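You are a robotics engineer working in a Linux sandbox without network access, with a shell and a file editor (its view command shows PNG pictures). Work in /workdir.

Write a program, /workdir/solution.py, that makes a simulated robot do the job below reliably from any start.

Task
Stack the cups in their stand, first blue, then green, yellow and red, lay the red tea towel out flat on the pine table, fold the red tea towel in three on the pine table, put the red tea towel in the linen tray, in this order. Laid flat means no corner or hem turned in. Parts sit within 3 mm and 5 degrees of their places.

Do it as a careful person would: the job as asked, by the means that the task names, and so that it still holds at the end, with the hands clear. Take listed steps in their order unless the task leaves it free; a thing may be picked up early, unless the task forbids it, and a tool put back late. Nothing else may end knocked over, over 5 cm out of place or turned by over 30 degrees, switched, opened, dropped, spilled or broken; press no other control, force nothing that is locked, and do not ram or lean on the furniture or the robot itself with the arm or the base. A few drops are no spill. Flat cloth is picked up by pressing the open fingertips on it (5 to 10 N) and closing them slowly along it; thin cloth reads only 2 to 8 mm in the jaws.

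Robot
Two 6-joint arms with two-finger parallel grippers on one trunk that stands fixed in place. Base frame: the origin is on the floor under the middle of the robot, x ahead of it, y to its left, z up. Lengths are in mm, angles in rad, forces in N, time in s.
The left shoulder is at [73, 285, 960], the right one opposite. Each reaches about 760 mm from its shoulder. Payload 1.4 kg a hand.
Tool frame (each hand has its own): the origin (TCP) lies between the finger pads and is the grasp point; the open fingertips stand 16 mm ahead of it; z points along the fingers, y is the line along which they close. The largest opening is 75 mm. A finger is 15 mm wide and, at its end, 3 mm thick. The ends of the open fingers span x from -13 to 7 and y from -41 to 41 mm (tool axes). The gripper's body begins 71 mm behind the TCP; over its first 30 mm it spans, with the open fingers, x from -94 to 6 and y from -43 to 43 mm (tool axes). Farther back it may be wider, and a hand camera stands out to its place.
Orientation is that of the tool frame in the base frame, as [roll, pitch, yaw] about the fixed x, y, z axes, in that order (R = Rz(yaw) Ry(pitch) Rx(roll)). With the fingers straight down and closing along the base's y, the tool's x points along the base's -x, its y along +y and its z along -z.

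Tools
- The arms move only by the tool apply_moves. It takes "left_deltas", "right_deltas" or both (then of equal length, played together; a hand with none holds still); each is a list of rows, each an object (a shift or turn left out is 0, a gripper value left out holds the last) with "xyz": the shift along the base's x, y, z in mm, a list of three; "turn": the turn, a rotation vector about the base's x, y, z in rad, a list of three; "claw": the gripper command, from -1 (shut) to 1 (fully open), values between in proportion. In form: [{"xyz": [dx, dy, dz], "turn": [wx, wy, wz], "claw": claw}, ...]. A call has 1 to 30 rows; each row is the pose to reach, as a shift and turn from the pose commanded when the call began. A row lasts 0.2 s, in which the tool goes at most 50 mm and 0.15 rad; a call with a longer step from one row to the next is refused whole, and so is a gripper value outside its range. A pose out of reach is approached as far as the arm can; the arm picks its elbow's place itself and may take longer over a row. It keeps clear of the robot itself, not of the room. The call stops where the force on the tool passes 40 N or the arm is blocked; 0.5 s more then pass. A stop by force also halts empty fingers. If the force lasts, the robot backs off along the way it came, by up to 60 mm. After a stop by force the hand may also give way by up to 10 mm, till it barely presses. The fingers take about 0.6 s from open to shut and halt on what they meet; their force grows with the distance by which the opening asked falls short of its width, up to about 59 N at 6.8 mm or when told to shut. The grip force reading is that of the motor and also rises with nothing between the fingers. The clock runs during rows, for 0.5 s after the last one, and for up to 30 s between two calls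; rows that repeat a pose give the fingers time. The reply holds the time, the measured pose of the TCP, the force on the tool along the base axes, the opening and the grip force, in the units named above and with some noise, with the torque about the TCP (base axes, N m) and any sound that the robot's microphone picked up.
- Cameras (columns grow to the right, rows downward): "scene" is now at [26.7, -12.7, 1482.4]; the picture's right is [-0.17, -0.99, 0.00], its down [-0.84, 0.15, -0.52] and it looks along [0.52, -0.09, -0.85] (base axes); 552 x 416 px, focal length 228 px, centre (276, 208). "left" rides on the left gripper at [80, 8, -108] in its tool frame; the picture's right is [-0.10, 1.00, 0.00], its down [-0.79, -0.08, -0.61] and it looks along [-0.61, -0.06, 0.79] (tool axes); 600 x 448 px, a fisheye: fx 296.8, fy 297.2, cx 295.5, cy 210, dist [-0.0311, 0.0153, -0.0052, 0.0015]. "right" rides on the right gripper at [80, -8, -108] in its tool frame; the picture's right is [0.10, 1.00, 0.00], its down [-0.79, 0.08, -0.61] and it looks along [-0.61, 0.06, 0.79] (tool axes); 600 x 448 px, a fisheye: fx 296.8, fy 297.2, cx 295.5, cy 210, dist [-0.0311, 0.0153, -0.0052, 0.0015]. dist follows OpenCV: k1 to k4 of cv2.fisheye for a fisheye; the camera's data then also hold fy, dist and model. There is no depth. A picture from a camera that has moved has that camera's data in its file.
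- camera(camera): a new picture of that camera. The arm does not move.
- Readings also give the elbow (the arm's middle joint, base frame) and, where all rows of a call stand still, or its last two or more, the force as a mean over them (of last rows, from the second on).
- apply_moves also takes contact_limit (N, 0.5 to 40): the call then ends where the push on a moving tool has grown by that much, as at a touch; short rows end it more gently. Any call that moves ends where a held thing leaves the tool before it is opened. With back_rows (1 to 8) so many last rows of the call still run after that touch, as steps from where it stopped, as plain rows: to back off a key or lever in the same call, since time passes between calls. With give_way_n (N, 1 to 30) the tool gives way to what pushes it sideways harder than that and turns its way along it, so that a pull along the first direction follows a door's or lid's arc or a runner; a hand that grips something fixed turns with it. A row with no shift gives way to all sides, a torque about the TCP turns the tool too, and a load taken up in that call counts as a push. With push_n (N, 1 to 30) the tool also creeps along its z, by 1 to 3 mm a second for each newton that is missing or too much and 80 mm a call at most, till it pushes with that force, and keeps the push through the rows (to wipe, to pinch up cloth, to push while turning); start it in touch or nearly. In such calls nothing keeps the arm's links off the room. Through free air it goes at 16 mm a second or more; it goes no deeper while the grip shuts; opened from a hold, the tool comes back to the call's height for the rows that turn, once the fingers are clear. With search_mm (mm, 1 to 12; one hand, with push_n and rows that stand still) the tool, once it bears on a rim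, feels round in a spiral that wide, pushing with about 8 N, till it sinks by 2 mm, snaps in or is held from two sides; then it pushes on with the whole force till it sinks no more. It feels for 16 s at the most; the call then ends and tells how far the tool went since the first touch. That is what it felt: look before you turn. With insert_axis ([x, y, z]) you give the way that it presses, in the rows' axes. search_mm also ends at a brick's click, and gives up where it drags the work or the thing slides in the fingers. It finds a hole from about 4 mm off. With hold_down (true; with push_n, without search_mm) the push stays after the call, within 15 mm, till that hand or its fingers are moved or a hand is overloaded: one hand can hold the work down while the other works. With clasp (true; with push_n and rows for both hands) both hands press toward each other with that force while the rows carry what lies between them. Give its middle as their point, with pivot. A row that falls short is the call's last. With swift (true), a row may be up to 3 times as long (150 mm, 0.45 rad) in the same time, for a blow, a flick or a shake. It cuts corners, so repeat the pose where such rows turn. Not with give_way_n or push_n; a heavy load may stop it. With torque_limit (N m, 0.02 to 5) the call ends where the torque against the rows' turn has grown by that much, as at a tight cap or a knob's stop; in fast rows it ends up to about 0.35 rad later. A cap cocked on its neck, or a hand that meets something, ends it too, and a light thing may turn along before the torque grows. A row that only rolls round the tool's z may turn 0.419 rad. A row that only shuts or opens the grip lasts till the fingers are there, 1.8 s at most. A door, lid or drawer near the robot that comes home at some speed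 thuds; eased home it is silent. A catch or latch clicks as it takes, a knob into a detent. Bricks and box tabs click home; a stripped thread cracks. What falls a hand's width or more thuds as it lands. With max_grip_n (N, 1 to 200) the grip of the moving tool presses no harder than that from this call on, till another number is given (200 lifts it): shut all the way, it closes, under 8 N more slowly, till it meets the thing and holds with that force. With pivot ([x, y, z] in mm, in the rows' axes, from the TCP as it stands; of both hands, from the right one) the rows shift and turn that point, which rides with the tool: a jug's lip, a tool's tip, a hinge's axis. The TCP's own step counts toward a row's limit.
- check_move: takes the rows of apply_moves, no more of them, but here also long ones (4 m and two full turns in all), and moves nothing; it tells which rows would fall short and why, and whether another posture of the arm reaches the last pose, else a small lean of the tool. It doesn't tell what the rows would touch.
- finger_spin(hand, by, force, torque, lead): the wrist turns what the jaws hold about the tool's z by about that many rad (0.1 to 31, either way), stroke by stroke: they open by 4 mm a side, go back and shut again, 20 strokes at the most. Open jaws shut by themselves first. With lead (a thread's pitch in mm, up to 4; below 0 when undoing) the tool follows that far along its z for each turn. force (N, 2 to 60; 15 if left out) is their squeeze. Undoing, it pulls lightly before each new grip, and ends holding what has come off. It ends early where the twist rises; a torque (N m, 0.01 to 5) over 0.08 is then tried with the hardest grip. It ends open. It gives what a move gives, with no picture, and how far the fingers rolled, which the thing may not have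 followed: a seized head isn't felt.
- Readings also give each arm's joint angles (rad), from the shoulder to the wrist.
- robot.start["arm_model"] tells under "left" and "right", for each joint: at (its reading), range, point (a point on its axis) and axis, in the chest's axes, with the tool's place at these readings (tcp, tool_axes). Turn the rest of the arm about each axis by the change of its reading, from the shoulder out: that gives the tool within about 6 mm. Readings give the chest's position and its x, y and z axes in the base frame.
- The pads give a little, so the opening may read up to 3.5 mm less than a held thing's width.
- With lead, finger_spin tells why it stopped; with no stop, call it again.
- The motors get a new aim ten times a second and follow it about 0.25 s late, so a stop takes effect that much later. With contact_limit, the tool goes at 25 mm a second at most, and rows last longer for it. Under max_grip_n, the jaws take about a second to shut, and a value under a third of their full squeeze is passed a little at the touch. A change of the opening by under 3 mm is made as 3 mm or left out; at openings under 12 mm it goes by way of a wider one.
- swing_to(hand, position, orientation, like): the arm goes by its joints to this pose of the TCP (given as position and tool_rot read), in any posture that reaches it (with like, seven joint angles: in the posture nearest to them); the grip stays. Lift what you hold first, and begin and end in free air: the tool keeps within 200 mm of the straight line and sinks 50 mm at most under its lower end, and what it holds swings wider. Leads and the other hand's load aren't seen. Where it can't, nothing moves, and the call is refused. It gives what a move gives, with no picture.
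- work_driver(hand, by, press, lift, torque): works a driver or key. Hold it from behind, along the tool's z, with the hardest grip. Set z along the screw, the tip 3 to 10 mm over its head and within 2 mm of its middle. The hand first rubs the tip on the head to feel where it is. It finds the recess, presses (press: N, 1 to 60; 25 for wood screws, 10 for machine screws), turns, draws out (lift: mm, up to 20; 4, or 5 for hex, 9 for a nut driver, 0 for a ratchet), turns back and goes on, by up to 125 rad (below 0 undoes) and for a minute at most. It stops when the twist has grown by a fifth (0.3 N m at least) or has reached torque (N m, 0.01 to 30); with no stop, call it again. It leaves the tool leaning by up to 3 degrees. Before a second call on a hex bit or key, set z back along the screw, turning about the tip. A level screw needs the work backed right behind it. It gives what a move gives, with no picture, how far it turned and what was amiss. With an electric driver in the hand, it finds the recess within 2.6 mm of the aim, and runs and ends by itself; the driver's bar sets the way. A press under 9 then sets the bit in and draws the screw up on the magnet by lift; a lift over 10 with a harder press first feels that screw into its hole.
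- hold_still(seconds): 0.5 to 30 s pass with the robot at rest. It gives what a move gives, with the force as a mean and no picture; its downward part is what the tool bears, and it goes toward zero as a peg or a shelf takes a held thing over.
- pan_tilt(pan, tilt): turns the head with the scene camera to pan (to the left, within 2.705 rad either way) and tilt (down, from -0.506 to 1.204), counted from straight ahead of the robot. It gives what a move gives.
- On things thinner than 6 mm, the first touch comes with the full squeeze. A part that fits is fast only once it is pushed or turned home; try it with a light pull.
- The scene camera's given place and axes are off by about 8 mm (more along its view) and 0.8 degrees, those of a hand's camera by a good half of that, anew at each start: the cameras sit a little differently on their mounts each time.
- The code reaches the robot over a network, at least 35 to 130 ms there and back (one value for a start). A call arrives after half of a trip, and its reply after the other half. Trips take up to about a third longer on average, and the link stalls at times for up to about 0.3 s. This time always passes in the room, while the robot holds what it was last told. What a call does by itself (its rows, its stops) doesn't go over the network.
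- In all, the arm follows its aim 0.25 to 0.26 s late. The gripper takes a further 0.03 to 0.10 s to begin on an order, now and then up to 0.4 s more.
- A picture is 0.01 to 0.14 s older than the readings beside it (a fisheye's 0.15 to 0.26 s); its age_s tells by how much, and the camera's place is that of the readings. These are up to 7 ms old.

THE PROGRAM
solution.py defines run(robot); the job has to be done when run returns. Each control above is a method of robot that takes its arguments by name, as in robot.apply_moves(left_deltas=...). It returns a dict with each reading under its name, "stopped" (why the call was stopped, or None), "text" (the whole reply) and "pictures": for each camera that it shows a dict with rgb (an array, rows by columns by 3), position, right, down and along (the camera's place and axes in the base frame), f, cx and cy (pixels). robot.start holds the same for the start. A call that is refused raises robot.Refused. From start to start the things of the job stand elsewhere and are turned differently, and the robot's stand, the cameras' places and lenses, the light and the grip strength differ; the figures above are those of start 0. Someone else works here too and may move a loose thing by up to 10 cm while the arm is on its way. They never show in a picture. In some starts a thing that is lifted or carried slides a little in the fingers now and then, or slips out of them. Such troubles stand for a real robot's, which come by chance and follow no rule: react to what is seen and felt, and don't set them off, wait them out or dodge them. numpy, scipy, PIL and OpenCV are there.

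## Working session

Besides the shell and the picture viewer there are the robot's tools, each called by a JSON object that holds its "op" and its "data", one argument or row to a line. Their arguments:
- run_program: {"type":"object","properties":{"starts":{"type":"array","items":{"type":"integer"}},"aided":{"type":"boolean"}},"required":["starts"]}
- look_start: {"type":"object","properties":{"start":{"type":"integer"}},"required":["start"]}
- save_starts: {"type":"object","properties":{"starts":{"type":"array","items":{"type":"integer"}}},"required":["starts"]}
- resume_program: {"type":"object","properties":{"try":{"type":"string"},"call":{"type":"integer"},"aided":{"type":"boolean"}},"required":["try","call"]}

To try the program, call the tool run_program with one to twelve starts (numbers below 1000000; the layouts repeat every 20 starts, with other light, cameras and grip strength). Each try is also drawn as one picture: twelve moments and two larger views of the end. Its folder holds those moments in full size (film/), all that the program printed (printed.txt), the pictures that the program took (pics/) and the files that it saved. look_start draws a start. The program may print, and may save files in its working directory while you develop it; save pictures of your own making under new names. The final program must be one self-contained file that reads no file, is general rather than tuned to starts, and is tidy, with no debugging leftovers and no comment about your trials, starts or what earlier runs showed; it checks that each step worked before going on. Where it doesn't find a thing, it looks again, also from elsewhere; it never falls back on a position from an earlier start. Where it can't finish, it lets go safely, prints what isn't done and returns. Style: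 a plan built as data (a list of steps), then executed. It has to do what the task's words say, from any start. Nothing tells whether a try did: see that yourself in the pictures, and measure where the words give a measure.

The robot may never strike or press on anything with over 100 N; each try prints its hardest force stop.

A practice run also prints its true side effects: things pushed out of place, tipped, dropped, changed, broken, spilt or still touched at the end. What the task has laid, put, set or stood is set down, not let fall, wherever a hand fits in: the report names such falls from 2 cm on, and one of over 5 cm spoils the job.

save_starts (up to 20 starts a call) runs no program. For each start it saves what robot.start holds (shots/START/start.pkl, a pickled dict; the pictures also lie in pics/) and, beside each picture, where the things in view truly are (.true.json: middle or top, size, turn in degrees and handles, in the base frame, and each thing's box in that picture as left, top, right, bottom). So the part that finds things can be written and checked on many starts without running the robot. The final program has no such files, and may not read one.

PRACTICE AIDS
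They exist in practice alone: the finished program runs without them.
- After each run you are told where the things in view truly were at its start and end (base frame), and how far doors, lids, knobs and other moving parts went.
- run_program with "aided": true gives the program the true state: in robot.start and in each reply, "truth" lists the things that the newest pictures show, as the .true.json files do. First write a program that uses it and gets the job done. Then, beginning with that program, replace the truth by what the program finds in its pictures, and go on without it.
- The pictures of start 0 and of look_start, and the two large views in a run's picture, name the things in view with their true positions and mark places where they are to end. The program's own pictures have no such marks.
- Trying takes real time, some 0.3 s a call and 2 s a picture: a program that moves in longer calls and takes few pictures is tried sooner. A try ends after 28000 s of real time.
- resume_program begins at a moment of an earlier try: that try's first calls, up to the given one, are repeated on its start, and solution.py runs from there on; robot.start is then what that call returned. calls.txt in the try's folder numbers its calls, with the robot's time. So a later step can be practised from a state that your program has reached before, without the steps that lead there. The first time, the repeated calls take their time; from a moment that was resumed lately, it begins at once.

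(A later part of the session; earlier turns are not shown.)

View /workdir/view/b.png

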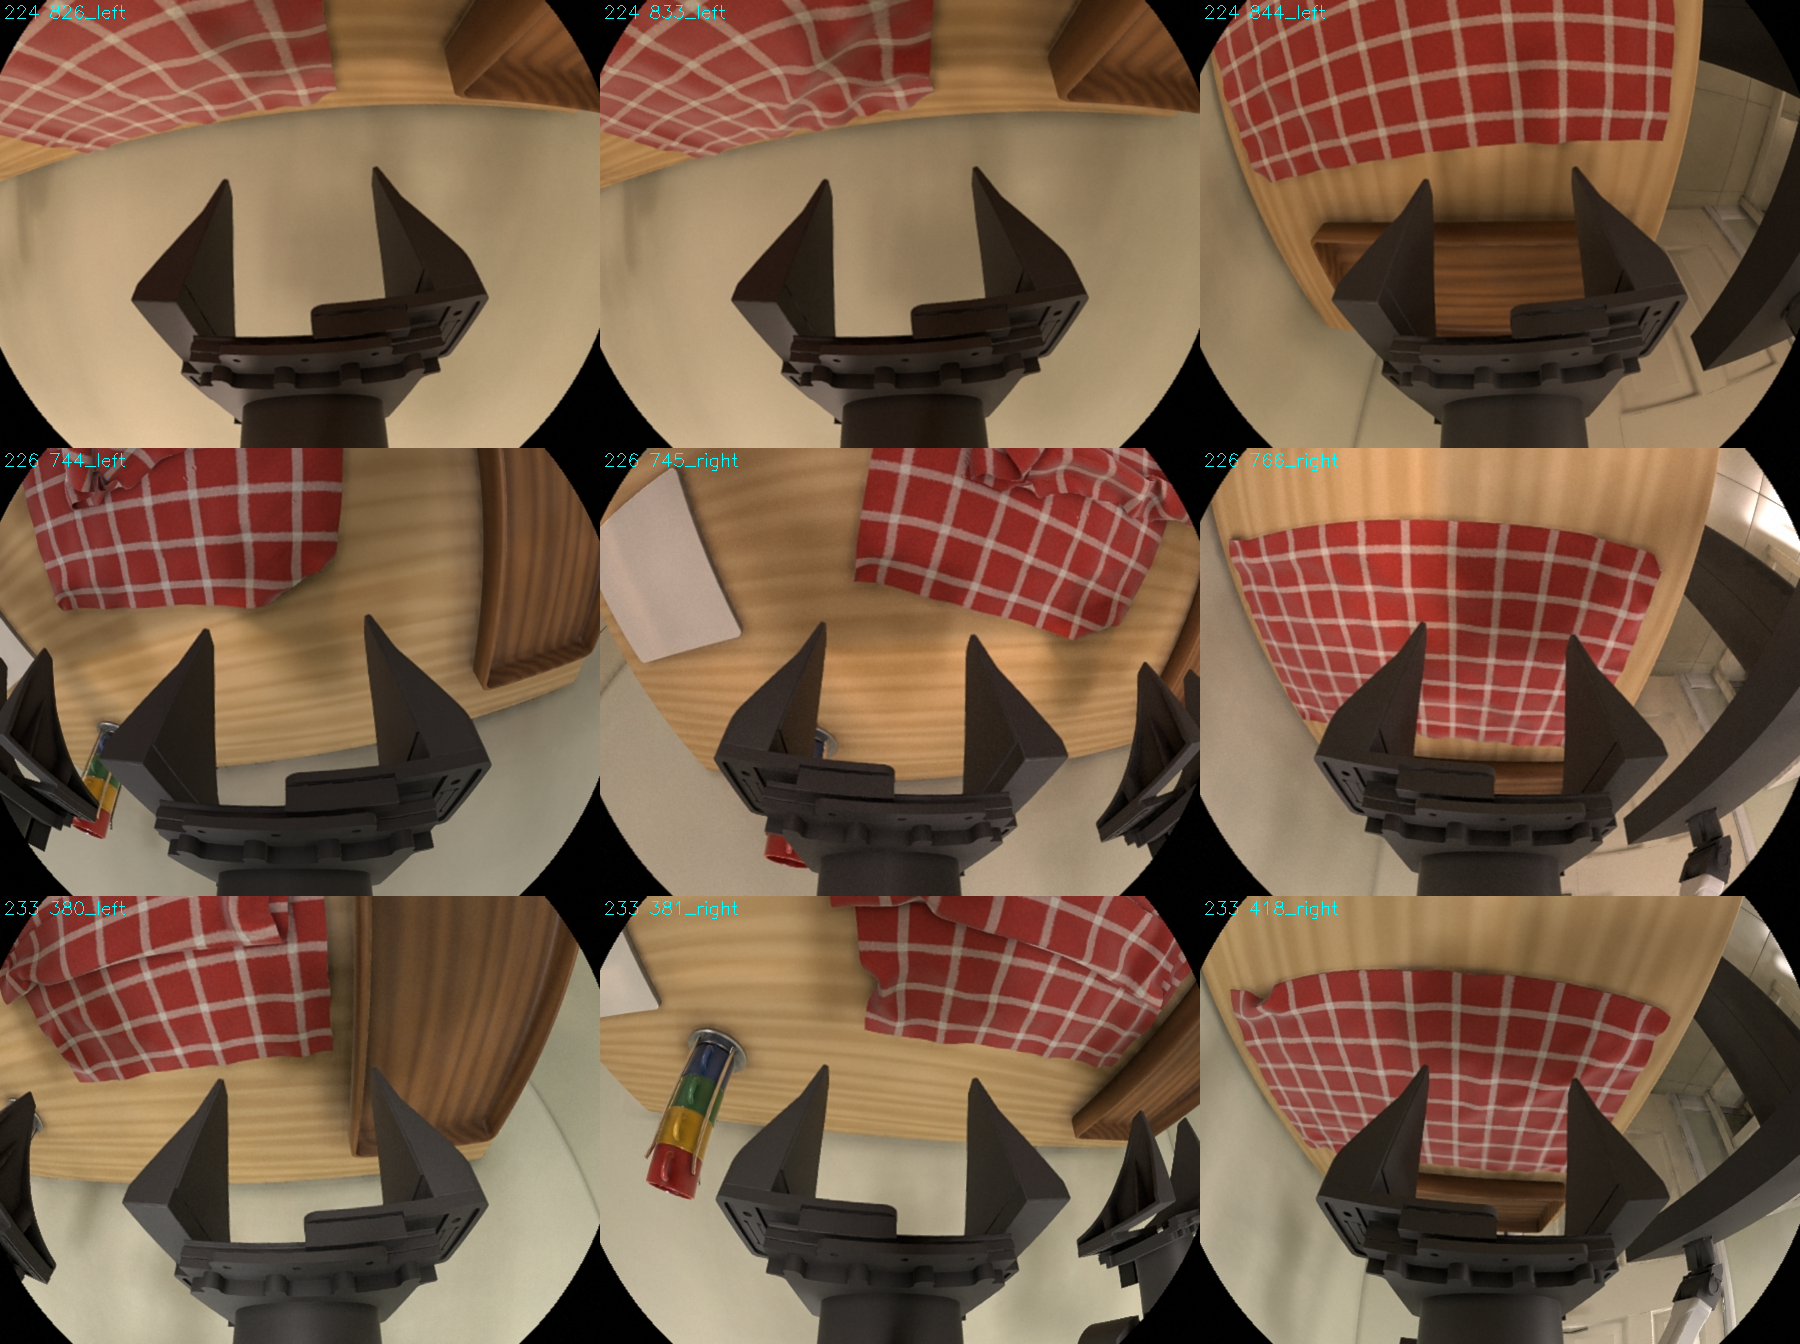

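```bash
cd /workdir && cat > dev/closer3.py <<'E'
import glob,cv2,numpy as np
L=[('224','844_left',(65,165)),('224','845_right',None),('226','766_right',(445,120)),('226','765_left',None),('233','418_right',(65,110)),('233','418_right',(450,125))]
ims=[]
for s,n,c in L:
    d=glob.glob('/workdir/runs/052_*%s'%s)[0]
    im=cv2.imread(d+'/pics/'+n+'.png')
    if c: im=cv2.resize(im[c[1]-45:c[1]+45,c[0]-60:c[0]+60],(600,448),interpolation=cv2.INTER_CUBIC)
    im=np.clip(im*1.3,0,255).astype(np.uint8)
    cv2.putText(im,s+' '+n,(3,18),0,0.6,(255,255,0),1); ims.append(im)
cv2.imwrite('/workdir/view/b.png',np.vstack([np.hstack(ims[i:i+3]) for i in range(0,6,3)]))
E
python3 dev/closer3.py; cat src/j_outline.py; sed -n 1,330p src/k_towel.py
```

```text
# ---------------------------------------------------------------- the towel as it lies

TOWEL_HALF = np.array([225.0, 150.0])
CLOTH_Z, PLAN_STEP, BORDER_STEP, CORNER_ROUNDING = TABLE_Z + 2, 2.0, 3.0, 5.0


class Flaw(NamedTuple):
    """A place on a rectangle's rim, the nearest point of the towel's border, and the gap between them."""
    place: np.ndarray
    border: np.ndarray
    gap: float


def disc(radius):
    size = 2 * int(round(radius / PLAN_STEP)) + 1
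    return cv2.getStructuringElement(cv2.MORPH_ELLIPSE, (size, size))


class Outline:
    """The towel from above, as one picture shows it. size is the share of its full area that it covers."""

    def __init__(self, view, area, hidden=()):
        self.grid = area.grid(PLAN_STEP)
        seen = view.look(clear_of(view, hidden), self.grid) > 0.99
        red = blur(view.look(redness(view).astype(np.float32), self.grid), 0.7) * seen
        red = red > np.clip(0.27 * np.percentile(red, 99), 0.09, 0.22)
        solid = cv2.morphologyEx(red.astype(np.uint8), cv2.MORPH_OPEN, disc(2))
        self.mask = largest(cv2.morphologyEx(solid, cv2.MORPH_CLOSE, disc(12)))
        self.size = self.mask.sum() * PLAN_STEP ** 2 / (4 * TOWEL_HALF.prod())
        self.points = self.grid[self.mask]
        self.border = self.trace_border() if self.size > 0.004 else None

    def trace_border(self):
        cells = max(cv2.findContours(self.mask.astype(np.uint8), cv2.RETR_EXTERNAL, cv2.CHAIN_APPROX_NONE)[0], key=len)[:, 0]
        points = ndimage.gaussian_filter1d(self.grid[cells[:, 1], cells[:, 0]], 1.0, 0, mode="wrap")
        way = np.r_[0, np.cumsum(length(np.diff(points, axis=0)))]
        return np.array([np.interp(np.arange(0, way[-1], BORDER_STEP), way, values) for values in points.T]).T

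    def extreme(self, way, near=None, reach=50.0):
        """The point of the border that lies farthest along a way, of those near a point; or None."""
        border = self.border if near is None else self.border[length(level(self.border - near)) < reach]
        if not len(border):
            return None
        depth = border @ way
        return border[depth > depth.max() - 1.5].mean(0)

    def peaks(self, way):
        """The points of the border that stand out along a way, the farthest first."""
        depth = self.border @ way
        tops = np.flatnonzero(depth == ndimage.maximum_filter1d(depth, 21, mode="wrap"))
        return self.border[tops[np.argsort(-depth[tops])]]

    def around(self, point, radius=60.0):
        return self.points[length(level(self.points - point)) < radius]

    def angle(self, tip, radius=60.0):
        """The angle that the cloth fills round a point of the border."""
        return 2 * len(self.around(tip, radius)) * (PLAN_STEP / radius) ** 2

    def inmost(self):
        """Points of the towel, those deepest within its outline first."""
        depth = ndimage.distance_transform_edt(self.mask)[::6, ::6]
        return self.grid[::6, ::6][depth > 0][np.argsort(-depth[depth > 0])]

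    def rectangle(self):
        """The smallest rectangle round the towel, its x along the side that points ahead."""
        centre, sides, angle = cv2.minAreaRect(self.border[:, :2].astype(np.float32))
        quarters = int(round(angle / 90))
        return Slab(np.array(centre), deg(angle - 90 * quarters), np.roll(sides, quarters) / 2 + PLAN_STEP / 2, CLOTH_Z)

    def packet(self):
        """That rectangle with its y along the long side, to the left or toward the robot."""
        fitted = self.rectangle()
        return fitted if fitted.half[1] > fitted.half[0] else Slab(fitted.centre, fitted.yaw + np.pi / 2, fitted.half[::-1], CLOTH_Z)

    def shortfall(self, half):
        """How far the border is from a packet of the given size, where it is so most."""
        fitted = self.packet()
        rim = Slab(fitted.centre, fitted.yaw, half, CLOTH_Z)
        gaps = cdist(rim.world(rim.rim(4.0, 0.0)[0]), self.border)
        return float(max(gaps.min(1).max(), gaps.min(0).max()))

    def fitted(self, half):
        """The rectangle of about the given size that most of the border follows."""
        def slab(x):
            return Slab(x[:2], x[2] / 200, half - x[3], CLOTH_Z)

        rough = self.rectangle()
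        return slab(least_squares(lambda x: np.r_[slab(x).outside(self.border), 3 * (x[3] - 3)],
                                  np.r_[rough.centre, 200 * rough.yaw, 3.0], loss="cauchy", f_scale=2.0, max_nfev=25).x)

    def flaw(self, half):
        """Where the border stays farthest from that rectangle, whose corners a picture shows rounded."""
        fitted = self.fitted(half)
        rim = fitted.rim(4.0, 0.0)[0]
        gaps = cdist(fitted.world(rim), self.border)
        excess = gaps.min(1) - np.maximum(CORNER_ROUNDING - length(fitted.half - np.abs(rim)) / 2, 0)
        worst = excess.argmax()
        return Flaw(fitted.world(rim[worst]), self.border[gaps[worst].argmin()], float(max(excess[worst], gaps.min(0).max())))


# ---------------------------------------------------------------- spreading, folding and putting away the towel

TOWEL_LENGTH, TOWEL_WIDTH = 2 * TOWEL_HALF
PACKET_HALF = TOWEL_HALF / [3, 1]
HANG_Z, NEAREST_X, CROWN_YAW = TOUCH_Z + 490, 240.0, deg(20)
PINCH_OPENING, PINCH_FORCE, SMOOTH_FORCE = 46.0, 9.0, 4.0
HEM_INSET, HEM_LENGTHS, BLUNTEST = 10.0, (180.0, 315.0), deg(158)
LEAST_DIAGONAL, LEAST_SPAN = 400.0, 320.0
FLAW, MOST_SLACK, MENDS, MOST_TRIES, PATIENCE = 9.5, 10.0, 3, 90, 3600.0
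CREASE_INSET, RIB_OPENING, RIB_AHEAD, DRAW_FORCE = 30.0, 75.0, 14.0, 6.0
TRAY_SLACKS = 0.0, 2.0, 4.0, 7.0
CREASE_PATH = [(150, 140)], [(102, 94), (68, 62)], [(29, 20), (19, 8)]


@dataclass
class Corner:
    """A corner of the towel's outline, the way out of it, and where and how to pinch beside it.
    A pinch that makes a crease keeps to its heading, and can only move inward, along or across it."""
    tip: np.ndarray
    outward: np.ndarray
    inset: np.ndarray
    yaw: float
    feed: np.ndarray = None
    inward: np.ndarray = None
    angle: float = np.pi / 2

    def spot(self, depth):
        if self.inward is None:
            return Spot(self.tip + self.inset - depth * self.outward, self.yaw)
        return Spot(self.tip + self.inset + depth * self.inward, self.yaw, play=deg(13))


class Launderer:
    """Works on the towel in the lane between the tray and the stand, its length pointing ahead."""

    def __init__(self, worker):
        self.worker, self.rig, self.hands = worker, worker.rig, Pincher(worker)
        self.near = self.middle = None
        self.doubted = False

    @property
    def room(self):
        return self.worker.room

    def find_lane(self):
        """The table's near edge, and the middle of a lane that keeps off the tray and the stand."""
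        room = self.room
        self.hands.mind_room()
        self.near = room.table.centre[0] - TABLE_HALF[0] + 4
        heights, middles = room.heights({"towel"}, 0.0), np.arange(-200.0, 250.0, 4.0)
        things = (heights > TABLE_Z + 3) & (room.table.outside(room.grid) < -5) & (room.grid[..., 0] > MOUNT_FRONT)
        gaps = np.abs(room.grid[things][:, 1] - middles[:, None]) - TOWEL_HALF[1]
        tall = gaps[:, heights[things] > TRAY_TOP].min(1, initial=np.inf)
        cost = 4 * np.maximum(26 - gaps.min(1), 0) + 3 * np.maximum(45 - tall, 0) + np.maximum(105 - tall, 0)
        self.middle = middles[(cost + 0.1 * np.abs(middles)).argmin()]

    def place(self, ahead, left, height):
        """A point given from the middle of the lane's near end."""
        return np.array([self.near + ahead, self.middle + left, TOUCH_Z + height])

    def in_lane(self, span, *path):
        """Stages for both hands in the lane, from pairs of x and height."""
        return [abreast(self.place(x - self.near, 0, height), span) for x, height in path]

    def outline(self, view, area):
        outline = Outline(view, area, [cup.world(CUP_HULL) for colour, cup in self.room.all_cups().items() if colour == "red"])
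        return None if outline.border is None else outline

    def survey(self, whole=True):
        """The towel as the scene camera sees it; with whole, the things round it are found anew too."""
        table, view = self.room.table, self.rig.look("scene")
        if whole:
            self.worker.follow_stock(view)
            self.find_lane()
        outline = self.outline(view, Slab(table.centre, table.yaw, table.half + 30, CLOTH_Z))
        if outline is None:
            raise Failure("the towel is not to be seen")
        self.room.heap[:] = 0
        self.room.heap[self.room.cells(outline.points)] = 70 if outline.size < 0.35 else 35
        trace("SURVEY", outline.size, 2 * outline.rectangle().half, outline.flaw(TOWEL_HALF).gap, outline.shortfall(PACKET_HALF), "lane", self.middle, truth_text())
        return outline

    def sharpen(self, hand, corner, doubt):
        """Measures a corner anew with a hand's camera; False if it is not within the doubt of its place."""
        outline = self.outline(self.rig.look(hand), Slab(corner.tip[:2], 0.0, np.full(2, doubt + 50), CLOTH_Z))
        tip = outline and outline.extreme(corner.outward, corner.tip, doubt + 25)
        trace("sharpen", hand, corner.tip, None if tip is None else tip - corner.tip)
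        if tip is None or length(tip - corner.tip) > doubt:
            return False
        corner.tip, corner.angle = tip, outline.angle(tip, 14.0)
        return True

    def spots_for(self, corners, deeper=0.0):
        """Where to pinch beside the corners: a little farther in, if a hand has no room there."""
        spots = {hand: self.hands.on_floor(corner.spot(deeper)) for hand, corner in corners.items()}
        for hand, corner in corners.items():
            for depth in deeper + np.array([0, 8, 16, 28, 42]):
                spots[hand] = self.hands.on_floor(corner.spot(depth))
                if self.hands.can_pinch(hand, spots):
                    break
            else:
                raise Slip("the %s hand has no room to pinch" % hand)
        return spots

    def take(self, corners, opening=PINCH_OPENING, force=PINCH_FORCE):
        """Pinches the towel beside the corners, one for each hand; a miss is tried again farther in.
        Where a hand's camera does not bear a corner out, the scene camera is asked once more."""
        missing = corners
        for tries in range(4):
            self.hands.hover(self.spots_for(missing))
            agreed = [self.sharpen(hand, corner, 25.0) for hand, corner in missing.items()]
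            if not tries:
                self.doubted = not (all(agreed) or self.doubted)
                if self.doubted:
                    raise Slip("the towel is not where it was")
            feeds = {hand: corner.feed for hand, corner in missing.items() if corner.feed is not None}
            self.hands.pinch(self.spots_for(missing, 4.0 * tries), opening + 6 * tries, force + tries, feeds)
            missing = {hand: corner for hand, corner in corners.items() if hand not in self.hands.holders}
            if not missing:
                return
            self.hands.let_go(missing)
        raise Slip("the fingers do not catch the towel")

    def end_corners(self, outline, facing):
        """The corners of the side that faces a heading, for both hands; None if it is no short hem."""
        one, way = outline.extreme(heading(facing - deg(45))), heading(facing + deg(45))
        others = [peak for peak in outline.peaks(way)
                  if HEM_LENGTHS[0] < length(peak - one) < HEM_LENGTHS[1] and outline.angle(peak) < BLUNTEST]
        trace("end", np.degrees(facing), one, *(others or [one])[:1], length((others or [one])[0] - one), np.degrees([outline.angle(tip) for tip in [one] + others[:1]]))
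        if not others or outline.angle(one) > BLUNTEST:
            return None
        tips = sorted((one, outline.extreme(way, others[0], 20.0)), key=lambda tip: -tip[1])
        across = unit(tips[0] - tips[1])
        yaw = wrap(bearing(across) - np.pi / 2)
        body = -heading(yaw) * np.sign(np.cos(yaw - facing))
        return {hand: Corner(tip, unit(SIDE[hand] * across - body), HEM_INSET * body - 24 * SIDE[hand] * across, yaw,
                             -SIDE[hand] * across) for hand, tip in zip(HANDS, tips)}

    def put_down(self):
        """Lays whatever the hands still hold in the lane, and takes them away."""
        hands = self.hands
        holders = hands.holding(hands.holders)
        idle = [hand for hand in hands.spots if hand not in holders]
        if idle:
            hands.let_go(idle)
            hands.park(idle)
        if holders and max(hands.spots[hand].point[2] for hand in holders) > TOUCH_Z + 60:
            for point in (170, 0, 400), (170, 0, 200), (230, 0, 35):
                stage = abreast(self.place(*point), 200.0 * (len(holders) - 1))
                with suppress(Slip):
                    hands.glide({hand: stage[hand] for hand in holders}, free=False)
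        if holders:
            hands.let_go(holders)
        hands.park()

    def recover(self, slip):
        trace("SLIP", slip)
        print("Trying again:", slip)
        self.put_down()

    def take_anywhere(self, hand, outline):
        """Pinches the towel where it lies thickest, if possible well away from the tray's rim."""
        hands = self.hands
        points = sorted(outline.inmost(), key=lambda point: abs(self.room.tray.outside(point)) < 60)
        spots = (hands.on_floor(Spot(point, -SIDE[hand] * deg(30))) for point in points)
        spot = first(spot for spot in spots if hands.can_pinch(hand, {hand: spot}))
        for opening in (50.0, 65.0, 75.0) if spot else ():
            hands.hover({hand: spot})
            hands.pinch({hand: spot}, opening, 3.0 if outline.size < 0.3 else PINCH_FORCE)
            if hands.holders:
                return
            hands.let_go([hand])
        raise Slip("the fingers do not catch the towel")

    def shift_aside(self):
        """Lifts the heap and piles it up again on the free spot that is farthest to the left."""
        hands, room = self.hands, self.room
        outline = self.survey()
        spots = room.table.grid(10.0, 110.0).reshape(-1, 3)
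        spots = spots[(room.heights({"towel"}, 100.0)[room.cells(spots)] <= TABLE_Z) & (spots[:, 0] < 540)]
        if not len(spots):
            raise Failure("there is no room to put the towel aside")
        spot = Spot(spots[(spots[:, 1] - 0.1 * np.abs(spots[:, 0] - self.near - 200)).argmax()])
        try:
            self.take_anywhere("left", outline)
            hands.carry({"left": hands.spots["left"].at(330)}, {"left": spot.at(360)}, {"left": spot.at(45)})
            hands.let_go(["left"])
        finally:
            self.put_down()
        self.worker.search()

    def trail(self, holder, hang=480, last=190):
        """Trails the hanging towel over the table so that its lowest corner is left lying free;
        returns the way in which that tail points."""
        side = SIDE[holder]
        start, end = self.place(75, -20 - side * 85, hang), self.place(380, 25 + side * 95, last)
        self.hands.carry({holder: Spot(self.place(170, 0, hang + 40))}, {holder: Spot(start + 30 * UP)}, step=26.0)
        self.hands.carry({holder: Spot(start)}, {holder: Spot(end)})
        return unit(level(start - end))

    def take_tail(self, hand, way):
        outline = self.survey(whole=False)
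        tip = outline.extreme(way)
        outward = unit(tip - outline.around(tip, 70.0).mean(0))
        self.doubted = True
        self.take({hand: Corner(tip, outward, -20 * outward, bearing(-outward))})

    def release(self, hand):
        self.hands.let_go([hand])
        self.hands.park([hand])

    def hand_over(self, giver):
        """Lets the towel hang from the other hand alone."""
        side = SIDE[giver]
        self.hands.carry({giver: Spot(self.place(160, side * 140, 350)), OTHER[giver]: Spot(self.place(160, -side * 50, 500))})
        self.release(giver)

    def take_corner(self, outline):
        """Gets a corner into the right hand, for the lowest point of a hanging towel is one."""
        self.take_anywhere("left", outline)
        self.hands.carry({"left": Spot(self.place(170, 0, 410))}, step=26.0)
        self.hands.shake()
        way = self.trail("left", 370, 70)
        self.release("left")
        try:
            self.take_tail("right", way)
        except Slip:
            self.put_down()
            self.take_tail("left", way)
            self.take_tail("right", self.trail("left"))
            self.hand_over("left")

    def take_diagonal(self):
        """Gets the corner opposite to the right hand's into the other hand; returns their span.
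        Where only a long side is found, that will do: laid down by it, the towel lies more open than before."""
        for holder, least in ("right", LEAST_DIAGONAL), ("left", LEAST_DIAGONAL), ("right", LEAST_SPAN):
            taker = OTHER[holder]
            self.take_tail(taker, self.trail(holder))
            self.hands.make_way([taker])
            self.hands.carry(abreast(self.place(220, 60, 400), 380, 0.0, deg(20)))
            span = self.hands.stretch(505)
            trace("DIAGONAL", span, truth_text())
            trace("peek", self.rig.look("scene"))
            if span > least:
                return span
            self.hand_over(holder)
            self.hands.shake()
        raise Slip("no two opposite corners were found")

    def lay_crown(self, outline):
        """Lays the towel down from two opposite corners. It then lies doubled along its diagonal,
        as a rule with a short hem free on the right."""
        self.take_corner(outline)
        span = self.take_diagonal()
        end = self.place(min(205, 425 - self.near), -125, 14) + span / 2 * heading(CROWN_YAW + np.pi / 2)
        stages = [abreast(end + ahead * heading(CROWN_YAW) + height * UP, span, CROWN_YAW, deg(20))
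                  for ahead, height in ((285, 300), (260, 235), (0, 0))]
        x, y, _ = stages[-1]["left"].point
        stages[-1]["left"].point[:] = max(x, self.near + 45), y - max(self.near + 45 - x, 0) / 4, TRAY_TOP + 25
        self.hands.carry(*stages)
        self.hands.let_go(HANDS)

    def hang(self, x):
        """Lifts the towel clear of the table by the held hem, and draws that taut; returns its span."""
        self.hands.make_way(HANDS)
        span = min(self.hands.span(), 240.0)
        middle = (self.hands.spots["left"].point + self.hands.spots["right"].point) / 2
        self.hands.carry(*self.in_lane(span - 12, ((middle[0] + self.near + 250) / 2, 250), (x, HANG_Z - TOUCH_Z)), step=26.0)
        span = max(self.hands.stretch(320) + 2, HAND_SPACING - 16)
        trace("HANG", span)
        trace("peek", self.rig.look("scene"))
        return span

    def lay_toward(self, corners):
        """Hangs the towel by the corners, drags it toward the robot, so that its far end lies smooth,
        and drops the rest on it."""
        self.take(corners)
        span, last = self.hang(590.0), max(NEAREST_X, self.near + 25)
        self.hands.carry(*self.in_lane(span, (650, 470), (last, 190), (last + 60, 14)))
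        self.hands.let_go(HANDS)

    def lay_away(self, corners):
        """Hangs the towel by its far corners and lays it out, drawing it up over the table's edge."""
        wanted = self.near + TOWEL_LENGTH + 12
        inset = np.clip(wanted - self.farthest(TOWEL_WIDTH - 2 * PINCH_OPENING), HEM_INSET, 45)
        for corner in corners.values():
            corner.inset = corner.inset - (inset - HEM_INSET) * heading(corner.yaw)
        self.take(corners)
        span = self.hang(self.near + 90)
        far = min(wanted - inset, self.farthest(span))
        trace("away", wanted, far, inset, span)
        self.hands.carry(*self.in_lane(span, (self.near - 25, 470), (self.near - 15, 400), (self.near + 200, 200),
                                       (far - 70, 35), (far, 6)), step=18.0)
        self.hands.smooth_out({hand: heading(SIDE[hand] * np.pi / 2) for hand in HANDS},
                              min((TOWEL_WIDTH - span) / 2 + 12, 75.0), SMOOTH_FORCE)

    def farthest(self, span):
        """How far ahead both hands can bring their fingertips down with their elbows still bent."""
        for x in np.arange(770.0, 600.0, -5.0):
            spots = self.in_lane(span, (x, 0))[0]
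            postures = [self.hands.posture(hand, spots) for hand in HANDS]
            if all(q is not None and q[2] > 0.72 for q in postures):
                return x
        return 600.0

    def mend_corner(self, outline, mended):
        """Tries the remedies for the worst flaw in turn; mended lists the corners tried so far. A near corner is
        most often curled up, and is brushed outward first; a far one is most often pleated or turned under."""
        towel, flaw = outline.fitted(TOWEL_HALF), outline.flaw(TOWEL_HALF)
        signs, gap = np.sign(towel.local(flaw.place)), flaw.gap + CORNER_ROUNDING
        hand, place = "left" if signs[1] > 0 else "right", towel.world(towel.half * signs)
        outward = unit(towel.world(signs) - towel.world([0, 0]))
        corner, turn = Corner(flaw.border, outward, -18 * outward, towel.yaw), mended.count(tuple(signs)) + (signs[0] < 0)
        mended.append(tuple(signs))
        trace("MEND", hand, signs, gap, length(flaw.place - place), turn)
        if length(flaw.place - place) < 45 and turn % 2:
            self.hands.hover(self.spots_for({hand: corner}))
            self.hands.brush(hand, Spot(place - (2 * gap + 16) * outward, towel.yaw), (2 * gap + 24) * outward, SMOOTH_FORCE)
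        elif length(flaw.place - place) < 20:
            self.draw_out(hand, corner, place, gap)
        else:
            self.draw_taut(outline, towel, towel.local(flaw.border)[0], gap)

    def draw_out(self, hand, corner, place, gap):
        """Draws a corner out to its place. A blunt one is drawn in first, which rolls out what is turned under there."""
        hands, outward = self.hands, corner.outward
        hands.hover(self.spots_for({hand: corner}))
        blunt = not self.sharpen(hand, corner, 20.0) or corner.angle > deg(112)
```

View /workdir/view/b.png

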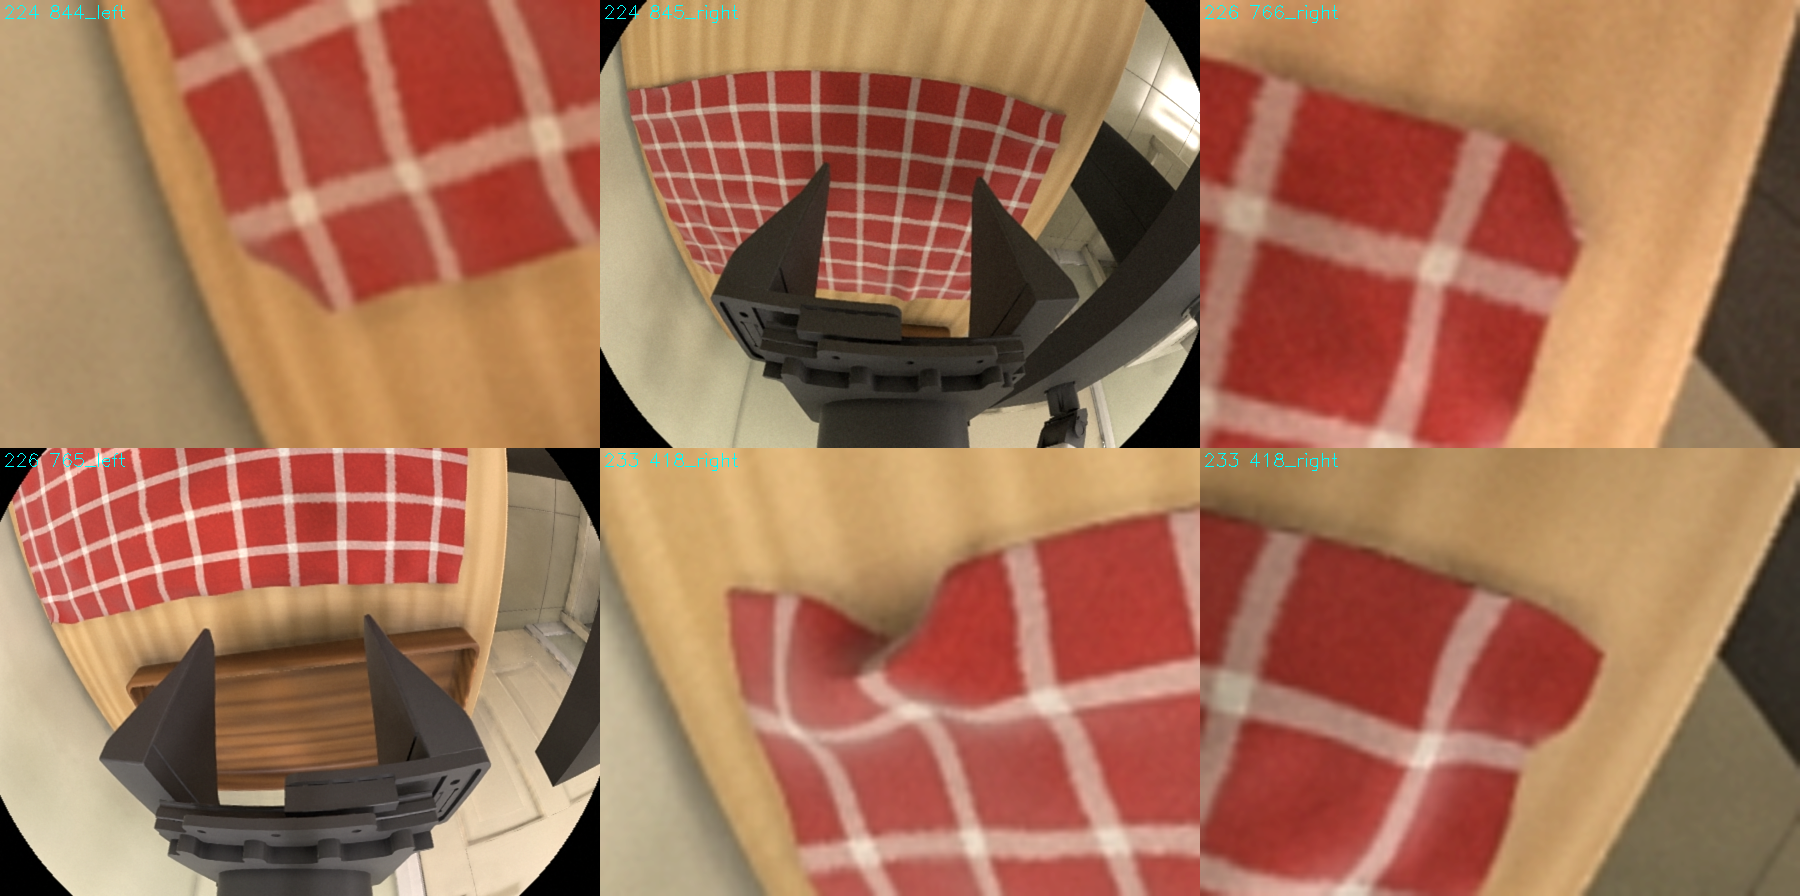

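```bash
cd /workdir && sed -n 330,507p src/k_towel.py; cat src/l_plan.py; ls dev
```

```text
        blunt = not self.sharpen(hand, corner, 20.0) or corner.angle > deg(112)
        trace("angle", np.degrees(corner.angle))
        back = Spot(place - (2 * gap + 18) * outward, corner.yaw, sweep=(2 * gap + 8) * outward)
        if blunt and hands.can_pinch(hand, {hand: hands.on_floor(back)}):
            hands.wipe({hand: Spot(place - (2 * gap + 14) * outward, corner.yaw, sweep=-(2 * gap + 6) * outward)}, SMOOTH_FORCE)
            corner.tip = place - 2 * gap * outward
            hands.hover(self.spots_for({hand: corner}))
            self.sharpen(hand, corner, 45.0)
        hands.wipe({hand: Spot(corner.tip + corner.inset, corner.yaw, sweep=place + 5 * outward - corner.tip)}, SMOOTH_FORCE)

    def draw_taut(self, outline, towel, x, gap):
        """Draws both side hems outward at once, x along the towel, which opens a pleat between them."""
        x, border = np.clip(x, 18 - towel.half[0], towel.half[0] - 25), towel.local(outline.border)
        across, left = border[np.abs(border[:, 0] - x) < 6, 1], heading(towel.yaw + np.pi / 2)
        spots = {hand: Spot(towel.world([x, side * ((side * across).max(initial=100) - 15)]), towel.yaw,
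                            sweep=side * (gap / 2 + 8) * left) for hand, side in SIDE.items()}
        self.hands.hover(spots)
        self.hands.wipe(spots, SMOOTH_FORCE)

    def lies_flat(self, outline, slack=0.0):
        return (outline.size > 0.925 - slack / 700 and outline.flaw(TOWEL_HALF).gap < FLAW + slack
                and self.room.table.outside(outline.border).max() < 6 + slack)

    def lies_folded(self, outline, slack=0.0):
        return 0.28 < outline.size < 0.39 + slack / 400 and outline.shortfall(PACKET_HALF) < 22 + slack

    def lies_in_tray(self, outline, slack=0.0):
        trace("TRAY", self.room.tray.outside(outline.border).max(), outline.size, 2 * outline.packet().half, outline.shortfall(PACKET_HALF), truth_text())
        return (self.room.tray.outside(outline.border).max() < slack and outline.shortfall(PACKET_HALF) < 25 + slack
                and 2 * outline.packet().half[1] > TOWEL_WIDTH - 8 - slack)

    def mend(self, outline, slack):
        """Works on the corners of a towel that is nearly flat; True if it then lies flat."""
        mended = []
        while len(mended) < MENDS and not self.lies_flat(outline, slack) and 5 < outline.flaw(TOWEL_HALF).gap < 40:
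            trace("DO", "mend")
            try:
                self.mend_corner(outline, mended)
                self.hands.park()
            except Slip as slip:
                self.recover(slip)
            outline = self.survey()
        return self.lies_flat(outline, slack + 2)

    def spread(self):
        """Lays the towel by one end and then by the other, for the free end straightens as it hangs.
        A crease that outlasts several such rounds is borne with."""
        facing, lays, slack = None, 0, 0.0
        for _ in range(MOST_TRIES):
            outline = self.survey()
            if outline.size > 0.88:
                if self.mend(outline, slack):
                    return
                outline, facing = self.survey(), np.pi
                slack = min(slack + 2 * (outline.size > 0.92), MOST_SLACK - 2)
            if self.rig.clock > PATIENCE:
                break
            facing = np.pi if facing is None and outline.size > 0.85 else facing
            hopeful = facing is not None and outline.size > (0.7 if facing == np.pi else 0.3)
            hopeful = hopeful and (facing == 0 or lays < (10 if outline.size > 0.88 else 6))
            corners = hopeful and self.end_corners(outline, facing)
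            try:
                if corners:
                    trace("DO", "away" if facing == 0 else "toward")
                    lays += 1
                    self.lay_away(corners) if facing == 0 else self.lay_toward(corners)
                    facing = np.pi if facing == 0 else 0
                else:
                    trace("DO", "crown")
                    facing, lays = CROWN_YAW - deg(56), 0
                    self.lay_crown(outline)
                self.hands.park()
            except Slip as slip:
                facing, lays = None if self.hands.holders or lays > 11 else facing, lays + 1
                self.recover(slip)
        raise Failure("the towel does not lie flat")

    def fold(self):
        """Pinches a crease across the towel a third of the way along, draws the towel back within
        easy reach, and lays the crease on the far hem, which leaves three layers."""
        hands, outline = self.hands, self.survey()
        if not self.lies_flat(outline, MOST_SLACK + 3):
            raise Slip("the towel does not lie flat")
        towel = outline.rectangle()
        ahead, left = heading(towel.yaw), heading(towel.yaw + np.pi / 2)

        def corner(hand, x, end, along):
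            side = SIDE[hand]
            return Corner(towel.world([x, side * towel.half[1]]), unit(end * ahead + side * left),
                          along * ahead - CREASE_INSET * side * left, towel.yaw + np.pi / 2, inward=-side * left)

        self.take({hand: corner(hand, -towel.half[0], -1, towel.half[0] * 2 / 3) for hand in HANDS})
        span, aside = hands.span(), np.mean([towel.local(spot.point)[1] for spot in hands.spots.values()])
        far = max(self.near + 190, 470.0) - towel.centre[0]

        def stage(hem, yaw, back, height):
            return abreast(at_height(hem - back * heading(yaw) + aside * left, TOUCH_Z + height), span, yaw, turn=np.pi / 2)

        hands.carry({hand: Spot(spot.point - 30 * ahead, spot.yaw).at(150) for hand, spot in hands.spots.items()},
                    stage(towel.world([far, 0]), towel.yaw, 190, 160), step=16.0)
        trace("peek", self.rig.look("scene"))
        ends = {hand: corner(hand, far, 1, 0.0) for hand in HANDS}
        for path in CREASE_PATH:
            for hand in HANDS:
                self.sharpen(hand, ends[hand], 55.0)
            trace("far", truth_text())
            hem, yaw = (ends["left"].tip + ends["right"].tip) / 2, bearing(ends["left"].tip - ends["right"].tip) - np.pi / 2
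            hands.carry(*[stage(hem, yaw, back, height) for back, height in path], step=14.0)
        trace("laid", *[err(self.rig, hand) for hand in HANDS])
        trace("peek", self.rig.look("left"))
        hands.let_go(HANDS, 26.0)
        hands.park()
        if not self.lies_folded(self.survey()):
            raise Slip("the towel is not folded in three")

    def carry_packet(self, packet):
        """Pinches a rib across one end of the folded towel, and lays the towel lengthwise into the tray."""
        hands = self.hands
        ahead, left, inset = heading(packet.yaw), heading(packet.yaw + np.pi / 2), RIB_OPENING / 2 + 6
        rib = Corner(packet.world(packet.half), unit(ahead + left), (RIB_AHEAD - packet.half[0]) * ahead - inset * left,
                     packet.yaw, inward=-left)
        self.take({"left": rib}, RIB_OPENING, PINCH_FORCE + 5)
        hang = TOWEL_WIDTH - (rib.tip - hands.spots["left"].point) @ left - RIB_OPENING / 2
        hands.carry({"left": Spot(packet.world([0, 30], TOUCH_Z + 160), packet.yaw)},
                    {"left": Spot(packet.world([0, -20], TOUCH_Z + hang + 60), packet.yaw)}, step=18.0)
        self.worker.follow_stock(self.rig.look("scene"))
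        tray = self.room.tray
        last = TOWEL_HALF[1] - hang + 12

        def over(x, height):
            point = tray.world([x, 6.0], TOUCH_Z + height)
            return {"left": Spot(point, tray.yaw + np.pi / 2, np.clip((point[0] + 0.7 * height - 480) / 260, 0, 1.3))}

        hands.carry(over(0, hang + 60), over(last + hang + 34, hang + 55))
        trace("peek", self.rig.look("scene"))
        hands.carry(over(last + hang + 14, hang + 10), over(last + 56, 72), over(last + 88, 16), over(last + 2, 16), step=16.0)
        hands.smooth_out({"left": -1.3 * heading(tray.yaw)}, RIB_OPENING, SMOOTH_FORCE)
        hands.park()

    def draw_straight(self, outline):
        """Draws the towel in the tray by the end that has more room toward the wall there,
        which also pulls out what is left of the rib."""
        tray = self.room.tray
        border = tray.local(outline.border)
        way = 1 if border[:, 0].max() < -border[:, 0].min() - 10 else -1
        along = way * border[:, 0]
        hem = along > along.max() - 70
        side = np.clip((border[hem, 1].min() + border[hem, 1].max()) / 2, -15, 15)
        end = along[hem & (np.abs(border[:, 1] - side) < 45)].min(initial=TRAY_HALF[0] - 24)
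        trace("draw", way, end, side)
        spots = {"left": Spot(tray.world([way * (end - 24), side], TRAY_FLOOR + 6), tray.yaw, play=deg(13),
                              sweep=rot_z(tray.yaw) @ [way * (TRAY_HALF[0] - 10 - end), -side / 2, 0])}
        self.hands.hover(spots)
        self.hands.wipe(spots, DRAW_FORCE, RIB_OPENING)
        self.hands.park()

    def put_away(self):
        for _ in range(3):
            outline = self.survey()
            if self.room.tray.outside(outline.points.mean(0)) < 0 or not self.lies_folded(outline, 4.0):
                break
            try:
                self.carry_packet(outline.packet())
            except Slip as slip:
                self.recover(slip)
        for slack in TRAY_SLACKS:
            view = self.rig.look("scene")
            self.worker.follow_stock(view)
            outline = self.outline(view, replace(self.room.tray, half=TRAY_HALF + 60, top=TRAY_FLOOR + 10))
            if outline and self.lies_in_tray(outline, slack):
                return
            if not outline or outline.shortfall(PACKET_HALF) > 60 or slack == TRAY_SLACKS[-1]:
                break
            try:
                self.draw_straight(outline)
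            except Slip as slip:
                self.recover(slip)
        raise Slip("the towel does not lie folded in the tray")


# ---------------------------------------------------------------- the plan

class Step(NamedTuple):
    """A part of the job. Its action checks its own result. After a mishap, clear sets down what is
    held and takes the hands away; redo names the step from which the work can be taken up again."""
    name: str
    action: Callable
    clear: Callable = None
    redo: str = None


def make_plan(worker):
    launderer = Launderer(worker)
    stacker = Stacker(worker, launderer.shift_aside)
    spread = "lay the towel out flat"
    return [Step("find the things on the table", worker.calibrate),
            *[Step("stack the %s cup" % colour, partial(stacker.stack, colour), stacker.clear) for colour in CUP_CHROMA],
            Step(spread, launderer.spread, launderer.put_down, spread),
            Step("fold the towel in three", launderer.fold, launderer.put_down, spread),
            Step("put the towel in the tray", launderer.put_away, launderer.put_down, spread)]


def attempt(name, action):
    """Does an action; returns what went wrong, or None."""
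    try:
        action()
    except Exception as trouble:
        print("Could not %s: %s" % (name, trouble))
        trace("TROUBLE", name, trouble, "" if isinstance(trouble, Failure) else _tb.format_exc())
        return trouble
    trace("DONE", name)
    return None


def execute(plan, setbacks=4):
    """Does the steps in their order; returns the names of those that are left undone."""
    names, index = [step.name for step in plan], 0
    while index < len(plan):
        step = plan[index]
        trouble = attempt(step.name, step.action)
        if trouble is None:
            index += 1
            continue
        stuck = step.clear and attempt("clear the hands", step.clear)
        if stuck or not (isinstance(trouble, Slip) and step.redo and setbacks):
            break
        index, setbacks = names.index(step.redo), setbacks - 1
    return names[index:]


def run(robot):
    undone = execute(make_plan(Worker(robot)))
    print("Not done: " + "; ".join(undone) if undone else "The job is done.")
aways.py
ba.py
back.pkl
backset.py
base0.py
budget.py
budget2.py
build.sh
bv.py
bv2.py
bv3.py
calcheck.py
calib.py
cam0.py
carry.py
clean_052.py
closer.py
closer2.py
closer3.py
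corn.py
crowns.py
crowns2.py
cuptruth.py
curls.py
diag.py
drop.py
e1.py
e10.py
e11.py
e12.py
e13.py
e14.py
e15.py
e16.py
e17.py
e18.py
e19.py
e2.py
e3.py
e4.py
e5.py
e6.py
e7.py
e8.py
e9.py
ed1.py
ed2.py
ed3.py
edit.py
fake.py
fake2.py
farhem.py
fitflat.py
flat.py
flaw.py
folds.py
handles0.pkl
handles1.pkl
handleset.py
handleset2.py
handletest.py
handleviews.pkl
hangs.py
harness.py
heapview.py
hollow.py
hollow2.py
hollow3.py
hover.pkl
hoverset.py
ht2.py
ht3.py
hv.py
hv5.py
ins.py
intray.py
jointfit.py
jointfit_g.py
k_towel_rib.py
kin.py
lagtrace.py
load.py
lookout.py
low.pkl
lowset.py
lv.py
lv2.py
lv3.py
lying.py
mendtest.py
mont.py
offs.py
oor.py
outl.py
overlay.py
pics.py
plan.py
plancheck.py
plantest.py
pnp.py
reach.py
rejected.py
seeerr.py
selfdata.py
selffit.py
short.py
shortfall.py
side.pkl
sideset.py
sidetest.py
spots.py
src_022
state.py
stiff.py
stocktest.py
strip.py
sumt.py
surv.py
sv.py
sv10.py
sv2.py
sv3.py
sv4.py
sv5.py
sv6.py
sv7.py
sv8.py
sv9.py
tailpos.py
tails.py
thingcheck.py
tilted.py
traycheck.py
traypic.py
traystat.py
tw.py
v.py
verify.py
zoomc.py
```

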